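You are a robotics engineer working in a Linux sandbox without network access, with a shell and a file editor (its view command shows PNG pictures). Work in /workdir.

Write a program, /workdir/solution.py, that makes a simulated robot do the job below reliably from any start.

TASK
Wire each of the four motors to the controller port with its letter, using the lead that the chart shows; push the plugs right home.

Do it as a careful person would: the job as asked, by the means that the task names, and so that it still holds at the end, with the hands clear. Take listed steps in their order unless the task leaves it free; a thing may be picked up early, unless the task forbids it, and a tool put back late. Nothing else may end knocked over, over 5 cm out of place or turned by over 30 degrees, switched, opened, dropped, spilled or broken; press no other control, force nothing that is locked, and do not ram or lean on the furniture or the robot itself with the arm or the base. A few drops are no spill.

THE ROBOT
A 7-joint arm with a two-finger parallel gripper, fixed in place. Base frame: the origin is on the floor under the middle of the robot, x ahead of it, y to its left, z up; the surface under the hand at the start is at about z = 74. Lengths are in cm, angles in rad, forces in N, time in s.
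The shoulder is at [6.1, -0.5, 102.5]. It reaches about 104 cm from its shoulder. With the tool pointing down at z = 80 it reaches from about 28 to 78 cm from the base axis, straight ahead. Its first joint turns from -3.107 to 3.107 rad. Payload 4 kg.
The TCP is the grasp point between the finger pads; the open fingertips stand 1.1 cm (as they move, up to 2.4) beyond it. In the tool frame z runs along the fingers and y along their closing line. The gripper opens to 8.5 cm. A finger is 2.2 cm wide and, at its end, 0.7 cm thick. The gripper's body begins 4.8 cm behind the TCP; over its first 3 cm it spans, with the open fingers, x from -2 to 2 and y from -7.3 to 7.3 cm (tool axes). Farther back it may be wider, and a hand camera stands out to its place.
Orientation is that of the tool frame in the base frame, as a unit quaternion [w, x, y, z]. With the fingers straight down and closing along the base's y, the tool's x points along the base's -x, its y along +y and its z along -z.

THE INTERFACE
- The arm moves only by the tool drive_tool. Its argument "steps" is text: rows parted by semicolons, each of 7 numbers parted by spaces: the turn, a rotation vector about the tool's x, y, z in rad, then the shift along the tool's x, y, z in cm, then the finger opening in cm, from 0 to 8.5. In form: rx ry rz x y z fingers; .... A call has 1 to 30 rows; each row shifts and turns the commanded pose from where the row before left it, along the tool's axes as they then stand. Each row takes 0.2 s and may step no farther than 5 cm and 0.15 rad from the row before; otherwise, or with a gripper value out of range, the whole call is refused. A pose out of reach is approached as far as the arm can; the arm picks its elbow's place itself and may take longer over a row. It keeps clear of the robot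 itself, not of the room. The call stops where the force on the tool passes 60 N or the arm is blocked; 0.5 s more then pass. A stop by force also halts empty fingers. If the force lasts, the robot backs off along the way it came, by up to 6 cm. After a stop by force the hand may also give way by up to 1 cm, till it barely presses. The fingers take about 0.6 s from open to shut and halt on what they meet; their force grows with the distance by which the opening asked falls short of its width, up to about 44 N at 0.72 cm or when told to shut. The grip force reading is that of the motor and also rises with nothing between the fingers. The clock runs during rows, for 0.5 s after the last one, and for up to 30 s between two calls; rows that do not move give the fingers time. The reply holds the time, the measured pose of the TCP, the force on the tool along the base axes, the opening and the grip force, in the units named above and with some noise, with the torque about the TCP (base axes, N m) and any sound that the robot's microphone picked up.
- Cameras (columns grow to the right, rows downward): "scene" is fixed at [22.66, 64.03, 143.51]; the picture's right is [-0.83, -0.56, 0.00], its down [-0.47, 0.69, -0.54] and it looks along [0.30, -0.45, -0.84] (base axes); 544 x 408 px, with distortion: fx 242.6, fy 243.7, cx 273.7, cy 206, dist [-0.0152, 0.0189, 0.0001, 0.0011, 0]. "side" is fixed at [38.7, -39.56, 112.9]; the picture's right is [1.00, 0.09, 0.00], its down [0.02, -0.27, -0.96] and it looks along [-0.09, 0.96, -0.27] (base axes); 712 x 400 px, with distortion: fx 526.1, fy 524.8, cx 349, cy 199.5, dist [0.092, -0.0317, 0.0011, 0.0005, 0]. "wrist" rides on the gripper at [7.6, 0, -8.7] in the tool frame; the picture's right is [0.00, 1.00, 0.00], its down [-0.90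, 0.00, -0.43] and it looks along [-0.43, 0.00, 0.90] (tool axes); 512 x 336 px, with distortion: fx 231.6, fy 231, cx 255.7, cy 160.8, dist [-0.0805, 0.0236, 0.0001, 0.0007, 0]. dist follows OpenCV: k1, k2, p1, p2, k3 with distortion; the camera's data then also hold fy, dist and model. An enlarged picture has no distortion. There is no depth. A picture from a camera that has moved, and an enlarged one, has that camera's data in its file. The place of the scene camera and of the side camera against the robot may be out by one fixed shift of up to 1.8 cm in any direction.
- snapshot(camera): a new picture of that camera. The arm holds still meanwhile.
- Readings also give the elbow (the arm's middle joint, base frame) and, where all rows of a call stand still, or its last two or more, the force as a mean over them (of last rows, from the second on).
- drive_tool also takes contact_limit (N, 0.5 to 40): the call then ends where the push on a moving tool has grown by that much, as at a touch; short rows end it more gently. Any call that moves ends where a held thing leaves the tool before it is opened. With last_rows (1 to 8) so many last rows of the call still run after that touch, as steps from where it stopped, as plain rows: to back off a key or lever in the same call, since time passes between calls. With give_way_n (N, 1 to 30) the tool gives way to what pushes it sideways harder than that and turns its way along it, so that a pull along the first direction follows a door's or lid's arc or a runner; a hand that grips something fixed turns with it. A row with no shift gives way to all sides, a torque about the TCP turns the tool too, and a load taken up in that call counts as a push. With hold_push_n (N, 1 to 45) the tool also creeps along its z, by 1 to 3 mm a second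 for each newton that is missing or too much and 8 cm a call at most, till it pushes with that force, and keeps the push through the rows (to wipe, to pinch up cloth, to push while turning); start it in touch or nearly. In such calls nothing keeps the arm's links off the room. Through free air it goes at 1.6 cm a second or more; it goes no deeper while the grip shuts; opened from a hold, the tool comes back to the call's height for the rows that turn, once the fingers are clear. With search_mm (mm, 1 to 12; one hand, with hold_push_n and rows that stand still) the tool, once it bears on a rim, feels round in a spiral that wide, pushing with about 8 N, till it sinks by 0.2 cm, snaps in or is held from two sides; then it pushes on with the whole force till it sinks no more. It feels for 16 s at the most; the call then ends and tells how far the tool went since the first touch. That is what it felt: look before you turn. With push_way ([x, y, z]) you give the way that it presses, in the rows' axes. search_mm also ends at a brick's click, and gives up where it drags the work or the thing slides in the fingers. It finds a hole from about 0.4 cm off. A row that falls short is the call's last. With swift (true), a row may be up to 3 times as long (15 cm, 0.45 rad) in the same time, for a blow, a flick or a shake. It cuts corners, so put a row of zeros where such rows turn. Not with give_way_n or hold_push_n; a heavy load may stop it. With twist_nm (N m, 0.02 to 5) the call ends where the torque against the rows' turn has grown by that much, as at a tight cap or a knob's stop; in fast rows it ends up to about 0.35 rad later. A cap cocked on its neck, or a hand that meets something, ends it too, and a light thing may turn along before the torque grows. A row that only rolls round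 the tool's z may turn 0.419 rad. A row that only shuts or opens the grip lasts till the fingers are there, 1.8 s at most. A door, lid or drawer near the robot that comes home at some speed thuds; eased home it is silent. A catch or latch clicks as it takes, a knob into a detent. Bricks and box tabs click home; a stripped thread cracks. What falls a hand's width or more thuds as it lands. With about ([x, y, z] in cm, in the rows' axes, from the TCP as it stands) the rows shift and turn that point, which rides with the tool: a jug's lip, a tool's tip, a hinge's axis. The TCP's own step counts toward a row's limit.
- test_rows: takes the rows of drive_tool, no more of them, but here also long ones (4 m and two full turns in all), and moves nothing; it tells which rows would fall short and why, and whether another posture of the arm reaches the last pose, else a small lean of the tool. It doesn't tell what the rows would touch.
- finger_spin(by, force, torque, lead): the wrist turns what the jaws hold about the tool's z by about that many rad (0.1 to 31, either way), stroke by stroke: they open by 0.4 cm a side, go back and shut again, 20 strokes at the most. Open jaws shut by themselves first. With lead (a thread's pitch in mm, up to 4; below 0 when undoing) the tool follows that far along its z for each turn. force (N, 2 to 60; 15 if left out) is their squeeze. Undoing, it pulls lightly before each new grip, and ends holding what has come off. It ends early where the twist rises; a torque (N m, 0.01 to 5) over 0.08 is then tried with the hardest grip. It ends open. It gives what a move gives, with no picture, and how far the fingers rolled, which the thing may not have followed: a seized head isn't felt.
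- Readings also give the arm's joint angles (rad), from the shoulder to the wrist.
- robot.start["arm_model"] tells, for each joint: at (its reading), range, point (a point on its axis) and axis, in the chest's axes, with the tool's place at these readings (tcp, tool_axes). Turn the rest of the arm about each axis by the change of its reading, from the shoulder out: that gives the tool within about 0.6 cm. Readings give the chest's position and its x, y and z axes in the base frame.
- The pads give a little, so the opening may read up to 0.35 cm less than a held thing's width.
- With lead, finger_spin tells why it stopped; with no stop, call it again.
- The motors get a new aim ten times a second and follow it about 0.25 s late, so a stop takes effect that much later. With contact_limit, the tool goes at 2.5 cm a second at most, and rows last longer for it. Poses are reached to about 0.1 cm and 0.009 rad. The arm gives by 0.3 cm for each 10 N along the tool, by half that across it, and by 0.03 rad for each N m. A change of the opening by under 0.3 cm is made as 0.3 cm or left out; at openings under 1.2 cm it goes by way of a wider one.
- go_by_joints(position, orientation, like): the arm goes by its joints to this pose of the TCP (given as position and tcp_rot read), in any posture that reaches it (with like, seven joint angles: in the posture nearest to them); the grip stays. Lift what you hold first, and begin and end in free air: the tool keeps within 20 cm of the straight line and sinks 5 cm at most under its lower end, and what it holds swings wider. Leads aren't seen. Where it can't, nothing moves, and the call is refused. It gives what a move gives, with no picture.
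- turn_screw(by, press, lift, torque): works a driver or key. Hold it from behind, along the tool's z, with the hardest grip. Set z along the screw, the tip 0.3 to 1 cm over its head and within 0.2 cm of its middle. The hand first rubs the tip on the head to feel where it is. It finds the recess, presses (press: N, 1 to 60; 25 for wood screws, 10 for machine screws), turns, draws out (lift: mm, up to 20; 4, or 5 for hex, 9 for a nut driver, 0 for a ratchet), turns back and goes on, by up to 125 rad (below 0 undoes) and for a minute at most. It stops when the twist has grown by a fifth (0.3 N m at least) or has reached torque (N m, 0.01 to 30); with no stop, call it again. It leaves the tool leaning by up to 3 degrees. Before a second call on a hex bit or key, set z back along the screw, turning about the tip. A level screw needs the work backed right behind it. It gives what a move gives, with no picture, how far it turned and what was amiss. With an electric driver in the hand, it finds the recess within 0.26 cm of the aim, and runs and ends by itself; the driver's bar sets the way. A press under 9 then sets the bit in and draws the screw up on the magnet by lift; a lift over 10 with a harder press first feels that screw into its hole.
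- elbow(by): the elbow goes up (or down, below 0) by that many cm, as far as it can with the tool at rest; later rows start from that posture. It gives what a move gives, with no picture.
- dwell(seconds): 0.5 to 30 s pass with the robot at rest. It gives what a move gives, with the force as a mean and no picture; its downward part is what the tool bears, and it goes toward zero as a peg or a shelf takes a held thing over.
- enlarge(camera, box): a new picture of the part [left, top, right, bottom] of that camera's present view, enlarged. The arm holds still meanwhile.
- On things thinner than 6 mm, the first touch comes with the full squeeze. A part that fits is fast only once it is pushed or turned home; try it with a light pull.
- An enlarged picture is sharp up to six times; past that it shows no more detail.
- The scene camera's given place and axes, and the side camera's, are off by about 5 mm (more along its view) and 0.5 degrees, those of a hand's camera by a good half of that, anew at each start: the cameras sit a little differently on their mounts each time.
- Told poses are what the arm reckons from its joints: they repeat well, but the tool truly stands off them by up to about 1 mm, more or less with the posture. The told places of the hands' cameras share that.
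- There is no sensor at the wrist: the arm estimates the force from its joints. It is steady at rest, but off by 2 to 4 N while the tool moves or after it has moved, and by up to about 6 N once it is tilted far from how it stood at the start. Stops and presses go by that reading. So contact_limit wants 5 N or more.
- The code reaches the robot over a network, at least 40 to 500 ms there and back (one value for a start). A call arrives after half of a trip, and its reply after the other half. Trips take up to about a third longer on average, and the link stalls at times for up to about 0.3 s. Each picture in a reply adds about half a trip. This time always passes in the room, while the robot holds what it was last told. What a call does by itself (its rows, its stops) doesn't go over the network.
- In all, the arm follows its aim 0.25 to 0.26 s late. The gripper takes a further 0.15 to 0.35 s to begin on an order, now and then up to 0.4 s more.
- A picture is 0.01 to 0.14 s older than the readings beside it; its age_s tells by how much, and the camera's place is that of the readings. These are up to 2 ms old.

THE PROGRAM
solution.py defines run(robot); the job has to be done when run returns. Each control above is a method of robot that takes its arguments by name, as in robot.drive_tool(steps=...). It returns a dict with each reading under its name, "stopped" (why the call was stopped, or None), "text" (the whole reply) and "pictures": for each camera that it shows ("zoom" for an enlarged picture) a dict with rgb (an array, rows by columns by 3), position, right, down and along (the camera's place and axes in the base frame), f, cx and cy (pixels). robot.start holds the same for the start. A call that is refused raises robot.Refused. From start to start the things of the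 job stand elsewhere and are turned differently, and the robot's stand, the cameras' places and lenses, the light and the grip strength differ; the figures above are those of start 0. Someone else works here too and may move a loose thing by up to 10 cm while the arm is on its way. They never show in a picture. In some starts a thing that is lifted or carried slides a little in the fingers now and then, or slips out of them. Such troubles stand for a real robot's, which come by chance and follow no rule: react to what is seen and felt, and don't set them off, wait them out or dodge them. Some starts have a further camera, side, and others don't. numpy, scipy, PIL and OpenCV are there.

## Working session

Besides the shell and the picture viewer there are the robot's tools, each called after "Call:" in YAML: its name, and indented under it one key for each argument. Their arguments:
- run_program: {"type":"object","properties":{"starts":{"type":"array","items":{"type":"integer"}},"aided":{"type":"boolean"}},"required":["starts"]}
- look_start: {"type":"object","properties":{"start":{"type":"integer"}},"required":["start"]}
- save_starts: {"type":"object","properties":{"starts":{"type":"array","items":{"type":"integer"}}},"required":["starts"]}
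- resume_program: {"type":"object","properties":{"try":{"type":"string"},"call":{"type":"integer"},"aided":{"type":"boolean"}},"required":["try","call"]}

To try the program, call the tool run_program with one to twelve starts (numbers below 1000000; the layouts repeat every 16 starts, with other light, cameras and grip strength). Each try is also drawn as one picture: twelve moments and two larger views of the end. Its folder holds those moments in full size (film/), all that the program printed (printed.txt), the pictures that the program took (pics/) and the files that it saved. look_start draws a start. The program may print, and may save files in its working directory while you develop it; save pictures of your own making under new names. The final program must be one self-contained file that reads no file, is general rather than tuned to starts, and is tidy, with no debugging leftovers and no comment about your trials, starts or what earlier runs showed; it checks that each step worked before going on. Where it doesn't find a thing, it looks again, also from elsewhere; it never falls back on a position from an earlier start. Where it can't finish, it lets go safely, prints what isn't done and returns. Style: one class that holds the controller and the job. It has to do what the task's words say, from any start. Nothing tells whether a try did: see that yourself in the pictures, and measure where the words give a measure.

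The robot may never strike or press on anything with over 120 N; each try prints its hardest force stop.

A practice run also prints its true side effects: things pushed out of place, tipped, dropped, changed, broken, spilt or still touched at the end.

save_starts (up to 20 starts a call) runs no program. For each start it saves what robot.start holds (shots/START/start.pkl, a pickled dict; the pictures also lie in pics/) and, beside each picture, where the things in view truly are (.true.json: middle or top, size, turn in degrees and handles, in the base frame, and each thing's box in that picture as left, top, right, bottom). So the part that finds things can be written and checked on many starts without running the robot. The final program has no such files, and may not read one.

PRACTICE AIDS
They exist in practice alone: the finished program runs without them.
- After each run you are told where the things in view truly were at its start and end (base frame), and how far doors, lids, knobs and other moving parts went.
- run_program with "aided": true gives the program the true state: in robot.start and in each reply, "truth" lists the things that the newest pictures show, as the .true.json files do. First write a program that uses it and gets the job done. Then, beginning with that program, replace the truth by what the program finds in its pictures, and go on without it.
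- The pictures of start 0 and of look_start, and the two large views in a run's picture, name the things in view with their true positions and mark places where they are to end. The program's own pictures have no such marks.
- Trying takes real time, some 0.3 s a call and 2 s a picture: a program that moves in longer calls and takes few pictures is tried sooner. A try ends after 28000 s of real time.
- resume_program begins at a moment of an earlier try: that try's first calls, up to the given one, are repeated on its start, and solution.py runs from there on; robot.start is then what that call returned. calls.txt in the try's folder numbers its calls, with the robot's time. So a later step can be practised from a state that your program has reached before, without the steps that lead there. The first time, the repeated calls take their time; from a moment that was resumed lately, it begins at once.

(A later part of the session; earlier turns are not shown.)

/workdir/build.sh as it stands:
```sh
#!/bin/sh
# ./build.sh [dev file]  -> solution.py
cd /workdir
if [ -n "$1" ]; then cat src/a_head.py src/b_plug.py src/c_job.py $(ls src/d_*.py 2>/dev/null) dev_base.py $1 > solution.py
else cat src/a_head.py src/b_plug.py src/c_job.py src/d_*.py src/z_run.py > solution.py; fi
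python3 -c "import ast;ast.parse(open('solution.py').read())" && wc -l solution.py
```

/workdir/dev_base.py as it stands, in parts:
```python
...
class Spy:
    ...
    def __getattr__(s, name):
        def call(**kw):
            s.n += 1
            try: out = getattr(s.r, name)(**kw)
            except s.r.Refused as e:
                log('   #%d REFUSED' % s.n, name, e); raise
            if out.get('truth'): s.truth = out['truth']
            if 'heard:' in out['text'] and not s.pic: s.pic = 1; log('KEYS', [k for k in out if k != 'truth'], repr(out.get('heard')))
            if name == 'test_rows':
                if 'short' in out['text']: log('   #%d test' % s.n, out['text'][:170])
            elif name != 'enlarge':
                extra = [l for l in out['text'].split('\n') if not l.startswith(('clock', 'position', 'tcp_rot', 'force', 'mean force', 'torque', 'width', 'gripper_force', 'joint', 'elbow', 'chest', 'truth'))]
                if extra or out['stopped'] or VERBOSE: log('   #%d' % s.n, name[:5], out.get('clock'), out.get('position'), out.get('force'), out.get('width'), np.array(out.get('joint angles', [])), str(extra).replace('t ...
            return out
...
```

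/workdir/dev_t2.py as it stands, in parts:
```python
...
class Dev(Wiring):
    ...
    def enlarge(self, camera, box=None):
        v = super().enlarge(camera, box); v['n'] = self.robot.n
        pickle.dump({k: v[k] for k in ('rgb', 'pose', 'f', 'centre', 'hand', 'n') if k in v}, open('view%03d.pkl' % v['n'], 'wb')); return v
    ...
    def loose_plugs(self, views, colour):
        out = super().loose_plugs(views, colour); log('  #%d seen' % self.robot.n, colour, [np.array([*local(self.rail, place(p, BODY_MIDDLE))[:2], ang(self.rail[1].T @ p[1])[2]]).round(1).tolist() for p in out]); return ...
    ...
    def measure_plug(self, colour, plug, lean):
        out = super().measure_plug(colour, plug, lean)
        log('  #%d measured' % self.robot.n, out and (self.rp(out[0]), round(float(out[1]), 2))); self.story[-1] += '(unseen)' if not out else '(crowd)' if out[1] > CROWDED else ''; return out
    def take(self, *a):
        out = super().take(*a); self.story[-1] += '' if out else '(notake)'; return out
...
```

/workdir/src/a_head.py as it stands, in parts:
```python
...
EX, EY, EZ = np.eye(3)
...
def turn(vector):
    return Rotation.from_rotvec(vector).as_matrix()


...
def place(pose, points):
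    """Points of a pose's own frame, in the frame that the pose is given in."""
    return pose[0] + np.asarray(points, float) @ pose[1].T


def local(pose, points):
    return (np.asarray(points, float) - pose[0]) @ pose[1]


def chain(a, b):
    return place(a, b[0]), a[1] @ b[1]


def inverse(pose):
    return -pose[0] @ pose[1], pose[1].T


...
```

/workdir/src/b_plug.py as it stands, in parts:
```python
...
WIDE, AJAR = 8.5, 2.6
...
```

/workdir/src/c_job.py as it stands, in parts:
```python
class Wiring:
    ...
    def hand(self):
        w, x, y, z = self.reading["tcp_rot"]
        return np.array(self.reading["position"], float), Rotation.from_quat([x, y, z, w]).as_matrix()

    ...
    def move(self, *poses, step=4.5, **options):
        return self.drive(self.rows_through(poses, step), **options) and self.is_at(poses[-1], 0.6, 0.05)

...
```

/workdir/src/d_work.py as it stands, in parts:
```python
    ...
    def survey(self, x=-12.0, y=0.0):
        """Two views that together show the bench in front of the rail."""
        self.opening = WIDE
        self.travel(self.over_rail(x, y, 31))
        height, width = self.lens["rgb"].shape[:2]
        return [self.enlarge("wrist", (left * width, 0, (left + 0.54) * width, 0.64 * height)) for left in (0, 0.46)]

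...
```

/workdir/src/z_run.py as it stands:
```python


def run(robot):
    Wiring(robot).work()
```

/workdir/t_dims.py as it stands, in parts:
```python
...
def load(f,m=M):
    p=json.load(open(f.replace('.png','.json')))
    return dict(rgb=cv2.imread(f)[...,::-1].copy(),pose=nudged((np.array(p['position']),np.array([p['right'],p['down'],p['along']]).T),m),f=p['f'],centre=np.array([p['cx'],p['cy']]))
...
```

View /workdir/v/a.png

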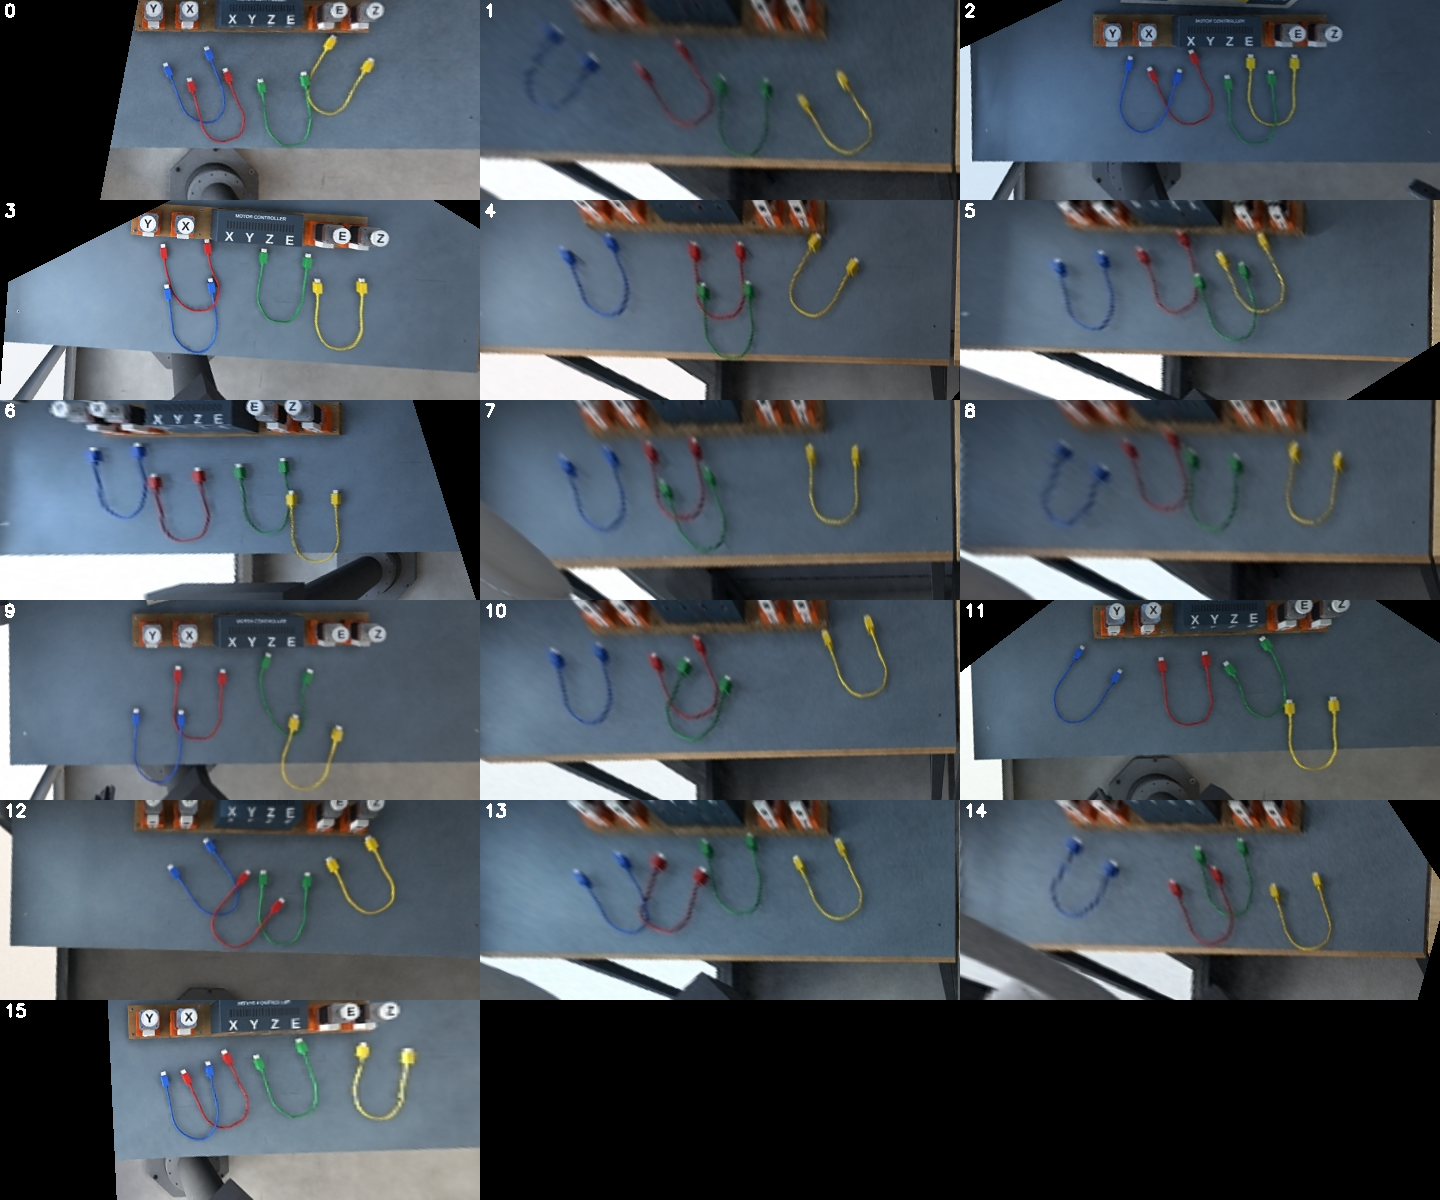

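```bash
cd /workdir && ls runs/015_start6/state* | head -3; cat dev_t1.py | head -30; sed -i "s/'chest', 'truth'))\]/'chest', 'truth', 'stops so far'))]/" dev_base.py; cat > dev_e1.py <<'E'
exec(open('/workdir/dev_t2.py').read().split('def run(robot)')[0])
def truth_of(w, colour):
    t = w.robot.snapshot(camera='scene')['truth']
    t = t['things'] if isinstance(t, dict) else t
    return [(local(w.rail, o['centre']).round(1).tolist(), o.get('yaw'), o.get('tilt'), o.get('foot_top_z')) for o in t if o['name'] == colour + ' plug']
def grab(w, colour, pick):
    views = w.survey(-12, 15); w.overview = views
    plug = pick(w.loose_plugs(views, colour)); w.opening = AJAR
    plug, _ = w.measure_plug(colour, plug, 0.25)
    return w.take(colour, plug, 0.25)
def run(robot):
    Dev.story = ['']
    w = Dev(Spy(robot))
    st = pickle.load(open('/workdir/runs/015_start6/state032.pkl', 'rb')); w.__dict__.update(st)
    def go(held, *poses, **k):
        return w.move(*[chain(chain(w.rail, (np.array(p[:3], float), turn(p[3] * EZ) @ turn((p[4] if len(p) > 4 else 0) * EY))), inverse(held)) for p in poses], **k)
    try:
        held = grab(w, 'blue', lambda ps: ps[0])
        go(held, (-8, 31, 15, 0), (-8, 29, 28, 0), step=2); print(truth_of(w, 'blue'))
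        go(held, (-8, 29, 42, 0), step=2); w.robot.dwell(seconds=2); print('hang', truth_of(w, 'blue')); w.enlarge('wrist')
        go(held, (-14, 34, 42, 1.3), step=2); w.robot.dwell(seconds=2); print('turned', truth_of(w, 'blue')); w.enlarge('wrist')
        go(held, (-14, 34, 32, 1.3), step=1); print('down', truth_of(w, 'blue'))
        go(held, (-11, 44, 22, 1.3), step=1); print('down', truth_of(w, 'blue'))
        go(held, (-9, 52, 8, 1.3), step=1); print('down', truth_of(w, 'blue'))
        go(held, (-6, 52, 4, 0), step=1); print('down', truth_of(w, 'blue'))
    except Exception: print(traceback.format_exc())
E
./build.sh dev_e1.py
```

```text
runs/015_start6/state032.pkl
runs/015_start6/state035.pkl
runs/015_start6/state048.pkl
VERBOSE = True
class Dev(Wiring):
    def enlarge(self, camera, box=None):
        v = super().enlarge(camera, box); log('   #%d pic' % self.robot.n, camera, v['rgb'].shape, round(v['f'])); return v
    def sight_socket(self, view, index, reach, scores):
        out = super().sight_socket(view, index, reach, scores)
        log('     socket', index, bool(out), scores[-1] if out else ''); return out
    def adjust(self, sightings):
        super().adjust(sightings)
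        m = chain(inverse(self.told_camera), self.camera)
        seen = np.array([local(chain(h, self.camera), self.sockets[i][0]) for i, h, _ in sightings])
        miss = seen[:, :2] - seen[:, 2:] * [r[:2] for _, _, r in sightings]
        log('     rail', self.rail[0], np.degrees(heading(self.rail[1][:, 0])).round(2), 'mount', m[0], 1000 * turn_between(np.eye(3), m[1]), 'rms %.3f max %.3f' % (np.sqrt((miss ** 2).mean()), np.abs(miss).max()))
        pickle.dump(sightings, open('sightings.pkl', 'wb'))
def run(robot):
    w = Dev(Spy(robot))
    try:
        w.find_rail(); log('coarse', w.rail[0], np.degrees(heading(w.rail[1][:, 0])))
        w.measure_rail(); log(w.letters)
        w.read_chart(); log(w.pairs)
    except Exception: log(traceback.format_exc())
    w.travel(w.over_rail(-12, 0, 31))
    vs = [w.enlarge('wrist', b) for b in ([0, 0, 272, 210], [240, 0, 512, 210])]
    pickle.dump((w.rail, w.camera, w.told_camera, vs), open('state.pkl', 'wb'))
    print(w.letters, w.pairs)
1221 solution.py
```

Call:
resume_program:
  try: "015_start6"
  call: 32
  aided: true

```text
start 6: the program crashed; ended at 52 s after 0 calls; force stops 0; side effects: none; picture: runs/017_start6/film.png
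truly, at the start (base frame, cm): blue lead middle [41.4, 26.8, 74.3]; blue plug middle [50.9, 33.1, 74.6], turned -85.0 degrees; blue plug middle [51.8, 22.1, 74.6], turned -85.0 degrees; red lead middle [35.0, 11.3, 74.3]; red plug middle [44.1, 18.1, 74.6], turned -83.0 degrees; red plug middle [45.6, 7.2, 74.6], turned -83.0 degrees; green lead middle [37.1, -9.3, 74.3]; green plug middle [46.4, -3.0, 74.6], turned -83.0 degrees; green plug middle [47.7, -13.9, 74.6], turned -83.0 degrees; yellow lead middle [29.8, -21.3, 74.3]; yellow plug middle [39.6, -15.7, 74.6], turned -90.0 degrees; yellow plug middle [39.7, -26.7, 74.6], turned -90.0 degrees; wiring chart middle [84.2, 1.3, 87.3], turned -87.0 degrees
truly, at the end (base frame, cm): blue lead middle [41.4, 26.8, 74.3]; blue plug middle [50.9, 33.1, 74.6], turned -85.0 degrees; blue plug middle [51.8, 22.1, 74.6], turned -85.0 degrees; red lead middle [35.0, 11.3, 74.3]; red plug middle [44.1, 18.1, 74.6], turned -83.0 degrees; red plug middle [45.6, 7.2, 74.6], turned -83.0 degrees; green lead middle [37.1, -9.3, 74.3]; green plug middle [46.4, -3.0, 74.6], turned -83.0 degrees; green plug middle [47.7, -13.9, 74.6], turned -83.0 degrees; yellow lead middle [29.8, -21.3, 74.3]; yellow plug middle [39.6, -15.7, 74.6], turned -90.0 degrees; yellow plug middle [39.7, -26.7, 74.6], turned -90.0 degrees; wiring chart middle [84.2, 1.3, 87.3], turned -87.0 degrees
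Traceback (most recent call last):
  File "solution.py", line 1208, in run
    w = Dev(Spy(robot))
  File "solution.py", line 578, in __init__
    self.lens = robot.start["pictures"]["wrist"]
                ~~~~~~~~~~~~~~~~~~~~~~~^^^^^^^^^
KeyError: 'wrist'
```

```bash
cd /workdir && cat >> dev_base.py <<'E'
def resumed(robot, state):
    spy = Spy(robot); spy.start = dict(spy.snapshot(camera='wrist')); spy.start['pictures'] = dict(spy.start['pictures'], scene=spy.snapshot(camera='scene')['pictures']['scene'])
    Dev.story = ['']; w = Dev(spy); w.__dict__.update(pickle.load(open('/workdir/runs/' + state, 'rb'))); w.story = ['']
    return w
E
python3 - <<'E'
s=open('/workdir/dev_e1.py').read()
a=s.index("    Dev.story = ['']"); b=s.index("    def go(")
s=s[:a]+"    w = resumed(robot, '015_start6/state032.pkl')\n"+s[b:]
open('/workdir/dev_e1.py','w').write(s)
E
./build.sh dev_e1.py
```

```text
1223 solution.py
```

Call:
resume_program:
  try: "015_start6"
  call: 32
  aided: true

```text
start 6: the program crashed; ended at 52 s after 2 calls; force stops 0; side effects: none; picture: runs/018_start6/film.png
truly, at the start (base frame, cm): blue lead middle [41.4, 26.8, 74.3]; blue plug middle [50.9, 33.1, 74.6], turned -85.0 degrees; blue plug middle [51.8, 22.1, 74.6], turned -85.0 degrees; red lead middle [35.0, 11.3, 74.3]; red plug middle [44.1, 18.1, 74.6], turned -83.0 degrees; red plug middle [45.6, 7.2, 74.6], turned -83.0 degrees; green lead middle [37.1, -9.3, 74.3]; green plug middle [46.4, -3.0, 74.6], turned -83.0 degrees; green plug middle [47.7, -13.9, 74.6], turned -83.0 degrees; yellow lead middle [29.8, -21.3, 74.3]; yellow plug middle [39.6, -15.7, 74.6], turned -90.0 degrees; yellow plug middle [39.7, -26.7, 74.6], turned -90.0 degrees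; wiring chart middle [84.2, 1.3, 87.3], turned -87.0 degrees
truly, at the end (base frame, cm): blue lead middle [41.4, 26.8, 74.3]; blue plug middle [50.9, 33.1, 74.6], turned -85.0 degrees; blue plug middle [51.8, 22.1, 74.6], turned -85.0 degrees; red lead middle [35.0, 11.3, 74.3]; red plug middle [44.1, 18.1, 74.6], turned -83.0 degrees; red plug middle [45.6, 7.2, 74.6], turned -83.0 degrees; green lead middle [37.1, -9.3, 74.3]; green plug middle [46.4, -3.0, 74.6], turned -83.0 degrees; green plug middle [47.7, -13.9, 74.6], turned -83.0 degrees; yellow lead middle [29.8, -21.3, 74.3]; yellow plug middle [39.6, -15.7, 74.6], turned -90.0 degrees; yellow plug middle [39.7, -26.7, 74.6], turned -90.0 degrees; wiring chart middle [84.2, 1.3, 87.3], turned -87.0 degrees
Traceback (most recent call last):
  File "solution.py", line 1211, in run
    w = resumed(robot, '015_start6/state032.pkl')
  File "solution.py", line 1198, in resumed
    Dev.story = ['']; w = Dev(spy); w.__dict__.update(pickle.load(open('/workdir/runs/' + state, 'rb'))); w.story = ['']
                          ~~~^^^^^
  File "solution.py", line 579, in __init__
    self.told_camera = chain(inverse(self.hand), self.view_of(self.lens)["pose"])
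                                     ^^^^^^^^^
  File "solution.py", line 595, in hand
    w, x, y, z = self.reading["tcp_rot"]
                 ~~~~~~~~~~~~^^^^^^^^^^^
KeyError: 'tcp_rot'
```

```bash
cd /workdir && python3 - <<'E'
s=open('/workdir/dev_base.py').read()
s=s.replace("spy.start = dict(spy.snapshot(camera='wrist')); spy.start['pictures'] = dict(spy.start['pictures'], scene=spy.snapshot(camera='scene')['pictures']['scene'])","spy.start = dict(spy.dwell(seconds=0.5)); spy.start['pictures'] = {c: spy.snapshot(camera=c)['pictures'][c] for c in ('scene', 'wrist')}")
open('/workdir/dev_base.py','w').write(s)
E
./build.sh dev_e1.py
```

```text
1223 solution.py
```

Call:
resume_program:
  try: "015_start6"
  call: 32
  aided: true

```text
start 6: the program ran to its end; ended at 98 s after 32 calls; force stops 0; side effects: mw blue lead a is still touched; picture: runs/019_start6/film.png
truly, at the start (base frame, cm): blue lead middle [41.4, 26.8, 74.3]; blue plug middle [50.9, 33.1, 74.6], turned -85.0 degrees; blue plug middle [51.8, 22.1, 74.6], turned -85.0 degrees; red lead middle [35.0, 11.3, 74.3]; red plug middle [44.1, 18.1, 74.6], turned -83.0 degrees; red plug middle [45.6, 7.2, 74.6], turned -83.0 degrees; green lead middle [37.1, -9.3, 74.3]; green plug middle [46.4, -3.0, 74.6], turned -83.0 degrees; green plug middle [47.7, -13.9, 74.6], turned -83.0 degrees; yellow lead middle [29.8, -21.3, 74.3]; yellow plug middle [39.6, -15.7, 74.6], turned -90.0 degrees; yellow plug middle [39.7, -26.7, 74.6], turned -90.0 degrees; wiring chart middle [84.2, 1.3, 87.3], turned -87.0 degrees
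truly, at the end (base frame, cm): blue lead middle [37.9, 43.6, 75.0]; blue plug middle [48.8, 53.0, 77.9], turned -90.0 degrees; blue plug middle [41.1, 27.8, 74.6], turned -151.0 degrees; red lead middle [35.0, 11.3, 74.3]; red plug middle [44.1, 18.1, 74.6], turned -83.0 degrees; red plug middle [45.6, 7.2, 74.6], turned -83.0 degrees; green lead middle [37.1, -9.3, 74.3]; green plug middle [46.4, -3.0, 74.6], turned -83.0 degrees; green plug middle [47.7, -13.9, 74.6], turned -83.0 degrees; yellow lead middle [29.8, -21.3, 74.3]; yellow plug middle [39.6, -15.7, 74.6], turned -90.0 degrees; yellow plug middle [39.7, -26.7, 74.6], turned -90.0 degrees
[([-9.1, 28.8, 27.9], -90.0, 91, [101.3, 102.5]), ([-4.8, 20.3, 1.5], 151.0, 58, [73.7, 77.3])]
hang [([-9.1, 29.0, 42.0], -90.0, 91, [115.4, 116.6]), ([-14.9, 27.2, 8.7], 106.0, 8, [80.5, 84.9])]
turned [([-14.2, 32.9, 42.0], -16.0, 91, [115.3, 116.6]), ([-15.5, 26.5, 8.6], 177.0, 5, [80.4, 84.8])]
down [([-14.3, 32.9, 31.9], -16.0, 91, [105.3, 106.5]), ([-15.7, 25.7, 2.1], 179.0, 27, [73.8, 78.4])]
down [([-11.3, 42.9, 22.0], -16.0, 91, [95.3, 96.6]), ([-15.7, 26.7, 0.8], 123.0, 90, [74.0, 75.6])]
down [([-9.4, 50.8, 7.9], -15.0, 90, [81.3, 82.6]), ([-15.7, 26.7, 0.8], -3.0, 90, [74.0, 75.6])]
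down [([-7.0, 51.9, 4.0], -90.0, 91, [77.3, 78.6]), ([-14.7, 26.7, 0.6], -151.0, 90, [74.0, 75.2])]
```

```bash
cd /workdir && sed -n '156,162p' runs/015_start6/calls.txt; python3 - <<'E'
s=open('/workdir/dev_e1.py').read()
s=s[:s.index("    try:\n")].replace('state032','state161')
s+='''    def B(tag):
        t = truth_of(w, 'blue'); t.sort(key=lambda o: np.linalg.norm(place(w.rail, o[0]) - w.hand[0])); o = t[-1]
        print(tag, o[0], o[1], o[2], o[3][1] if len(t) > 1 else '?', end=' | ')
    try:
        held = grab(w, 'blue', lambda ps: ps[0])
        go(held, (-8, 32, 7, 0), (-12, 40, 8, 0), step=2, contact_limit=10); B('out')
        go(held, (-12, 40, 42, 0), step=2, contact_limit=10); B('up'); print()
        for yaw, x0, y0 in ((0, -9, -36), (0, -9, -40), (0.7, -11, -32), (1.3, -14, -31), (-0.5, -9, -40), (0, -14, -36), (0, -4, -38)):
            print(yaw, x0, y0, end=': ')
            go(held, (x0, y0, 42, yaw), step=4); w.robot.dwell(seconds=1); B('hang')
            go(held, (x0, y0, 34, yaw), (-9, -14, 20, yaw), step=2); B('mid')
            go(held, (-6, -2.2, 8.5, 0), (-4, -2.2, 4, 0), step=2); B('end'); print()
            go(held, (-7, -2.2, 10, 0), (-10, -25, 22, 0), (-9, -34, 42, 0), step=3)
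    except Exception: print(traceback.format_exc())
'''
open('/workdir/dev_e1.py','w').write(s)
E
./build.sh dev_e1.py
```

```text
156 280.1 s enlarge
157 281.7 s drive_tool
158 283.6 s drive_tool
159 285.7 s drive_tool
160 285.9 s enlarge
161 286.2 s enlarge
162 287.2 s test_rows
1227 solution.py
```

Call:
resume_program:
  try: "015_start6"
  call: 158
  aided: true

```text
start 6: the program ran to its end; ended at 447 s after 74 calls; force stops 0; side effects: mw blue lead a is still touched; picture: runs/020_start6/film.png
truly, at the start (base frame, cm): blue lead middle [41.4, 26.8, 74.3]; blue plug middle [50.9, 33.1, 74.6], turned -85.0 degrees; blue plug middle [51.8, 22.1, 74.6], turned -85.0 degrees; red lead middle [35.0, 11.3, 74.3]; red plug middle [44.1, 18.1, 74.6], turned -83.0 degrees; red plug middle [45.6, 7.2, 74.6], turned -83.0 degrees; green lead middle [37.1, -9.3, 74.3]; green plug middle [46.4, -3.0, 74.6], turned -83.0 degrees; green plug middle [47.7, -13.9, 74.6], turned -83.0 degrees; yellow lead middle [29.8, -21.3, 74.3]; yellow plug middle [39.6, -15.7, 74.6], turned -90.0 degrees; yellow plug middle [39.7, -26.7, 74.6], turned -90.0 degrees; wiring chart middle [84.2, 1.3, 87.3], turned -87.0 degrees
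truly, at the end (base frame, cm): blue lead middle [39.2, -33.2, 101.3]; blue plug middle [45.6, -33.0, 116.1], turned -90.0 degrees; blue plug middle [39.1, -35.8, 82.8], turned 108.0 degrees; red lead middle [45.0, 12.6, 76.1]; red plug middle [54.7, 17.5, 78.0], turned -90.0 degrees; red plug middle [54.7, 7.6, 78.0], turned -90.0 degrees; green lead middle [46.4, 14.5, 76.2]; green plug middle [54.7, 25.5, 78.0], turned -90.0 degrees; green plug middle [54.7, 3.2, 78.1], turned -90.0 degrees; yellow lead middle [45.0, -10.6, 76.0]; yellow plug middle [54.7, -5.6, 78.0], turned -90.0 degrees; yellow plug middle [54.7, -15.5, 78.0], turned -90.0 degrees
out [-4.1, 21.4, 0.6] -107.0 90 75.2 | up [-19.5, 38.5, 8.7] 107.0 6 84.9 | 
0 -9 -36: hang [-17.9, -24.2, 10.6] 91.0 21 86.9 | mid [-16.9, -36.1, 0.9] 96.0 84 75.9 | end [-15.7, -30.0, 0.6] -171.0 90 75.2 | 
0 -9 -40: hang [-16.8, -40.3, 8.5] 105.0 3 84.7 | mid [-17.6, -36.3, 0.9] 93.0 85 75.9 | end [-16.1, -29.9, 0.6] -172.0 90 75.2 | 
0.7 -11 -32: hang [-16.2, -37.5, 8.5] 145.0 4 84.7 | mid [-17.4, -36.2, 0.8] 164.0 90 75.6 | end [-15.8, -29.9, 0.6] -169.0 90 75.2 | 
1.3 -14 -31: hang [-15.2, -38.5, 8.5] 179.0 5 84.7 | mid [-15.6, -37.9, 0.8] 167.0 90 75.6 | end [-13.6, -28.2, 0.6] -158.0 90 75.2 | 
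-0.5 -9 -40: hang [-16.6, -37.4, 8.6] 77.0 5 84.8 | mid [-17.0, -31.7, 0.9] 95.0 87 75.8 | end [-15.9, -29.2, 0.6] -170.0 90 75.2 | 
0 -14 -36: hang [-20.8, -37.2, 8.5] 106.0 6 84.7 | mid [-21.9, -33.5, 0.8] 82.0 88 75.7 | end [-19.8, -29.3, 0.6] 179.0 90 75.2 | 
0 -4 -38: hang [-10.8, -40.5, 8.7] 107.0 8 84.9 | mid [-13.4, -35.2, 0.9] 107.0 87 75.8 | end [-13.1, -30.1, 0.6] -165.0 90 75.2 |
```

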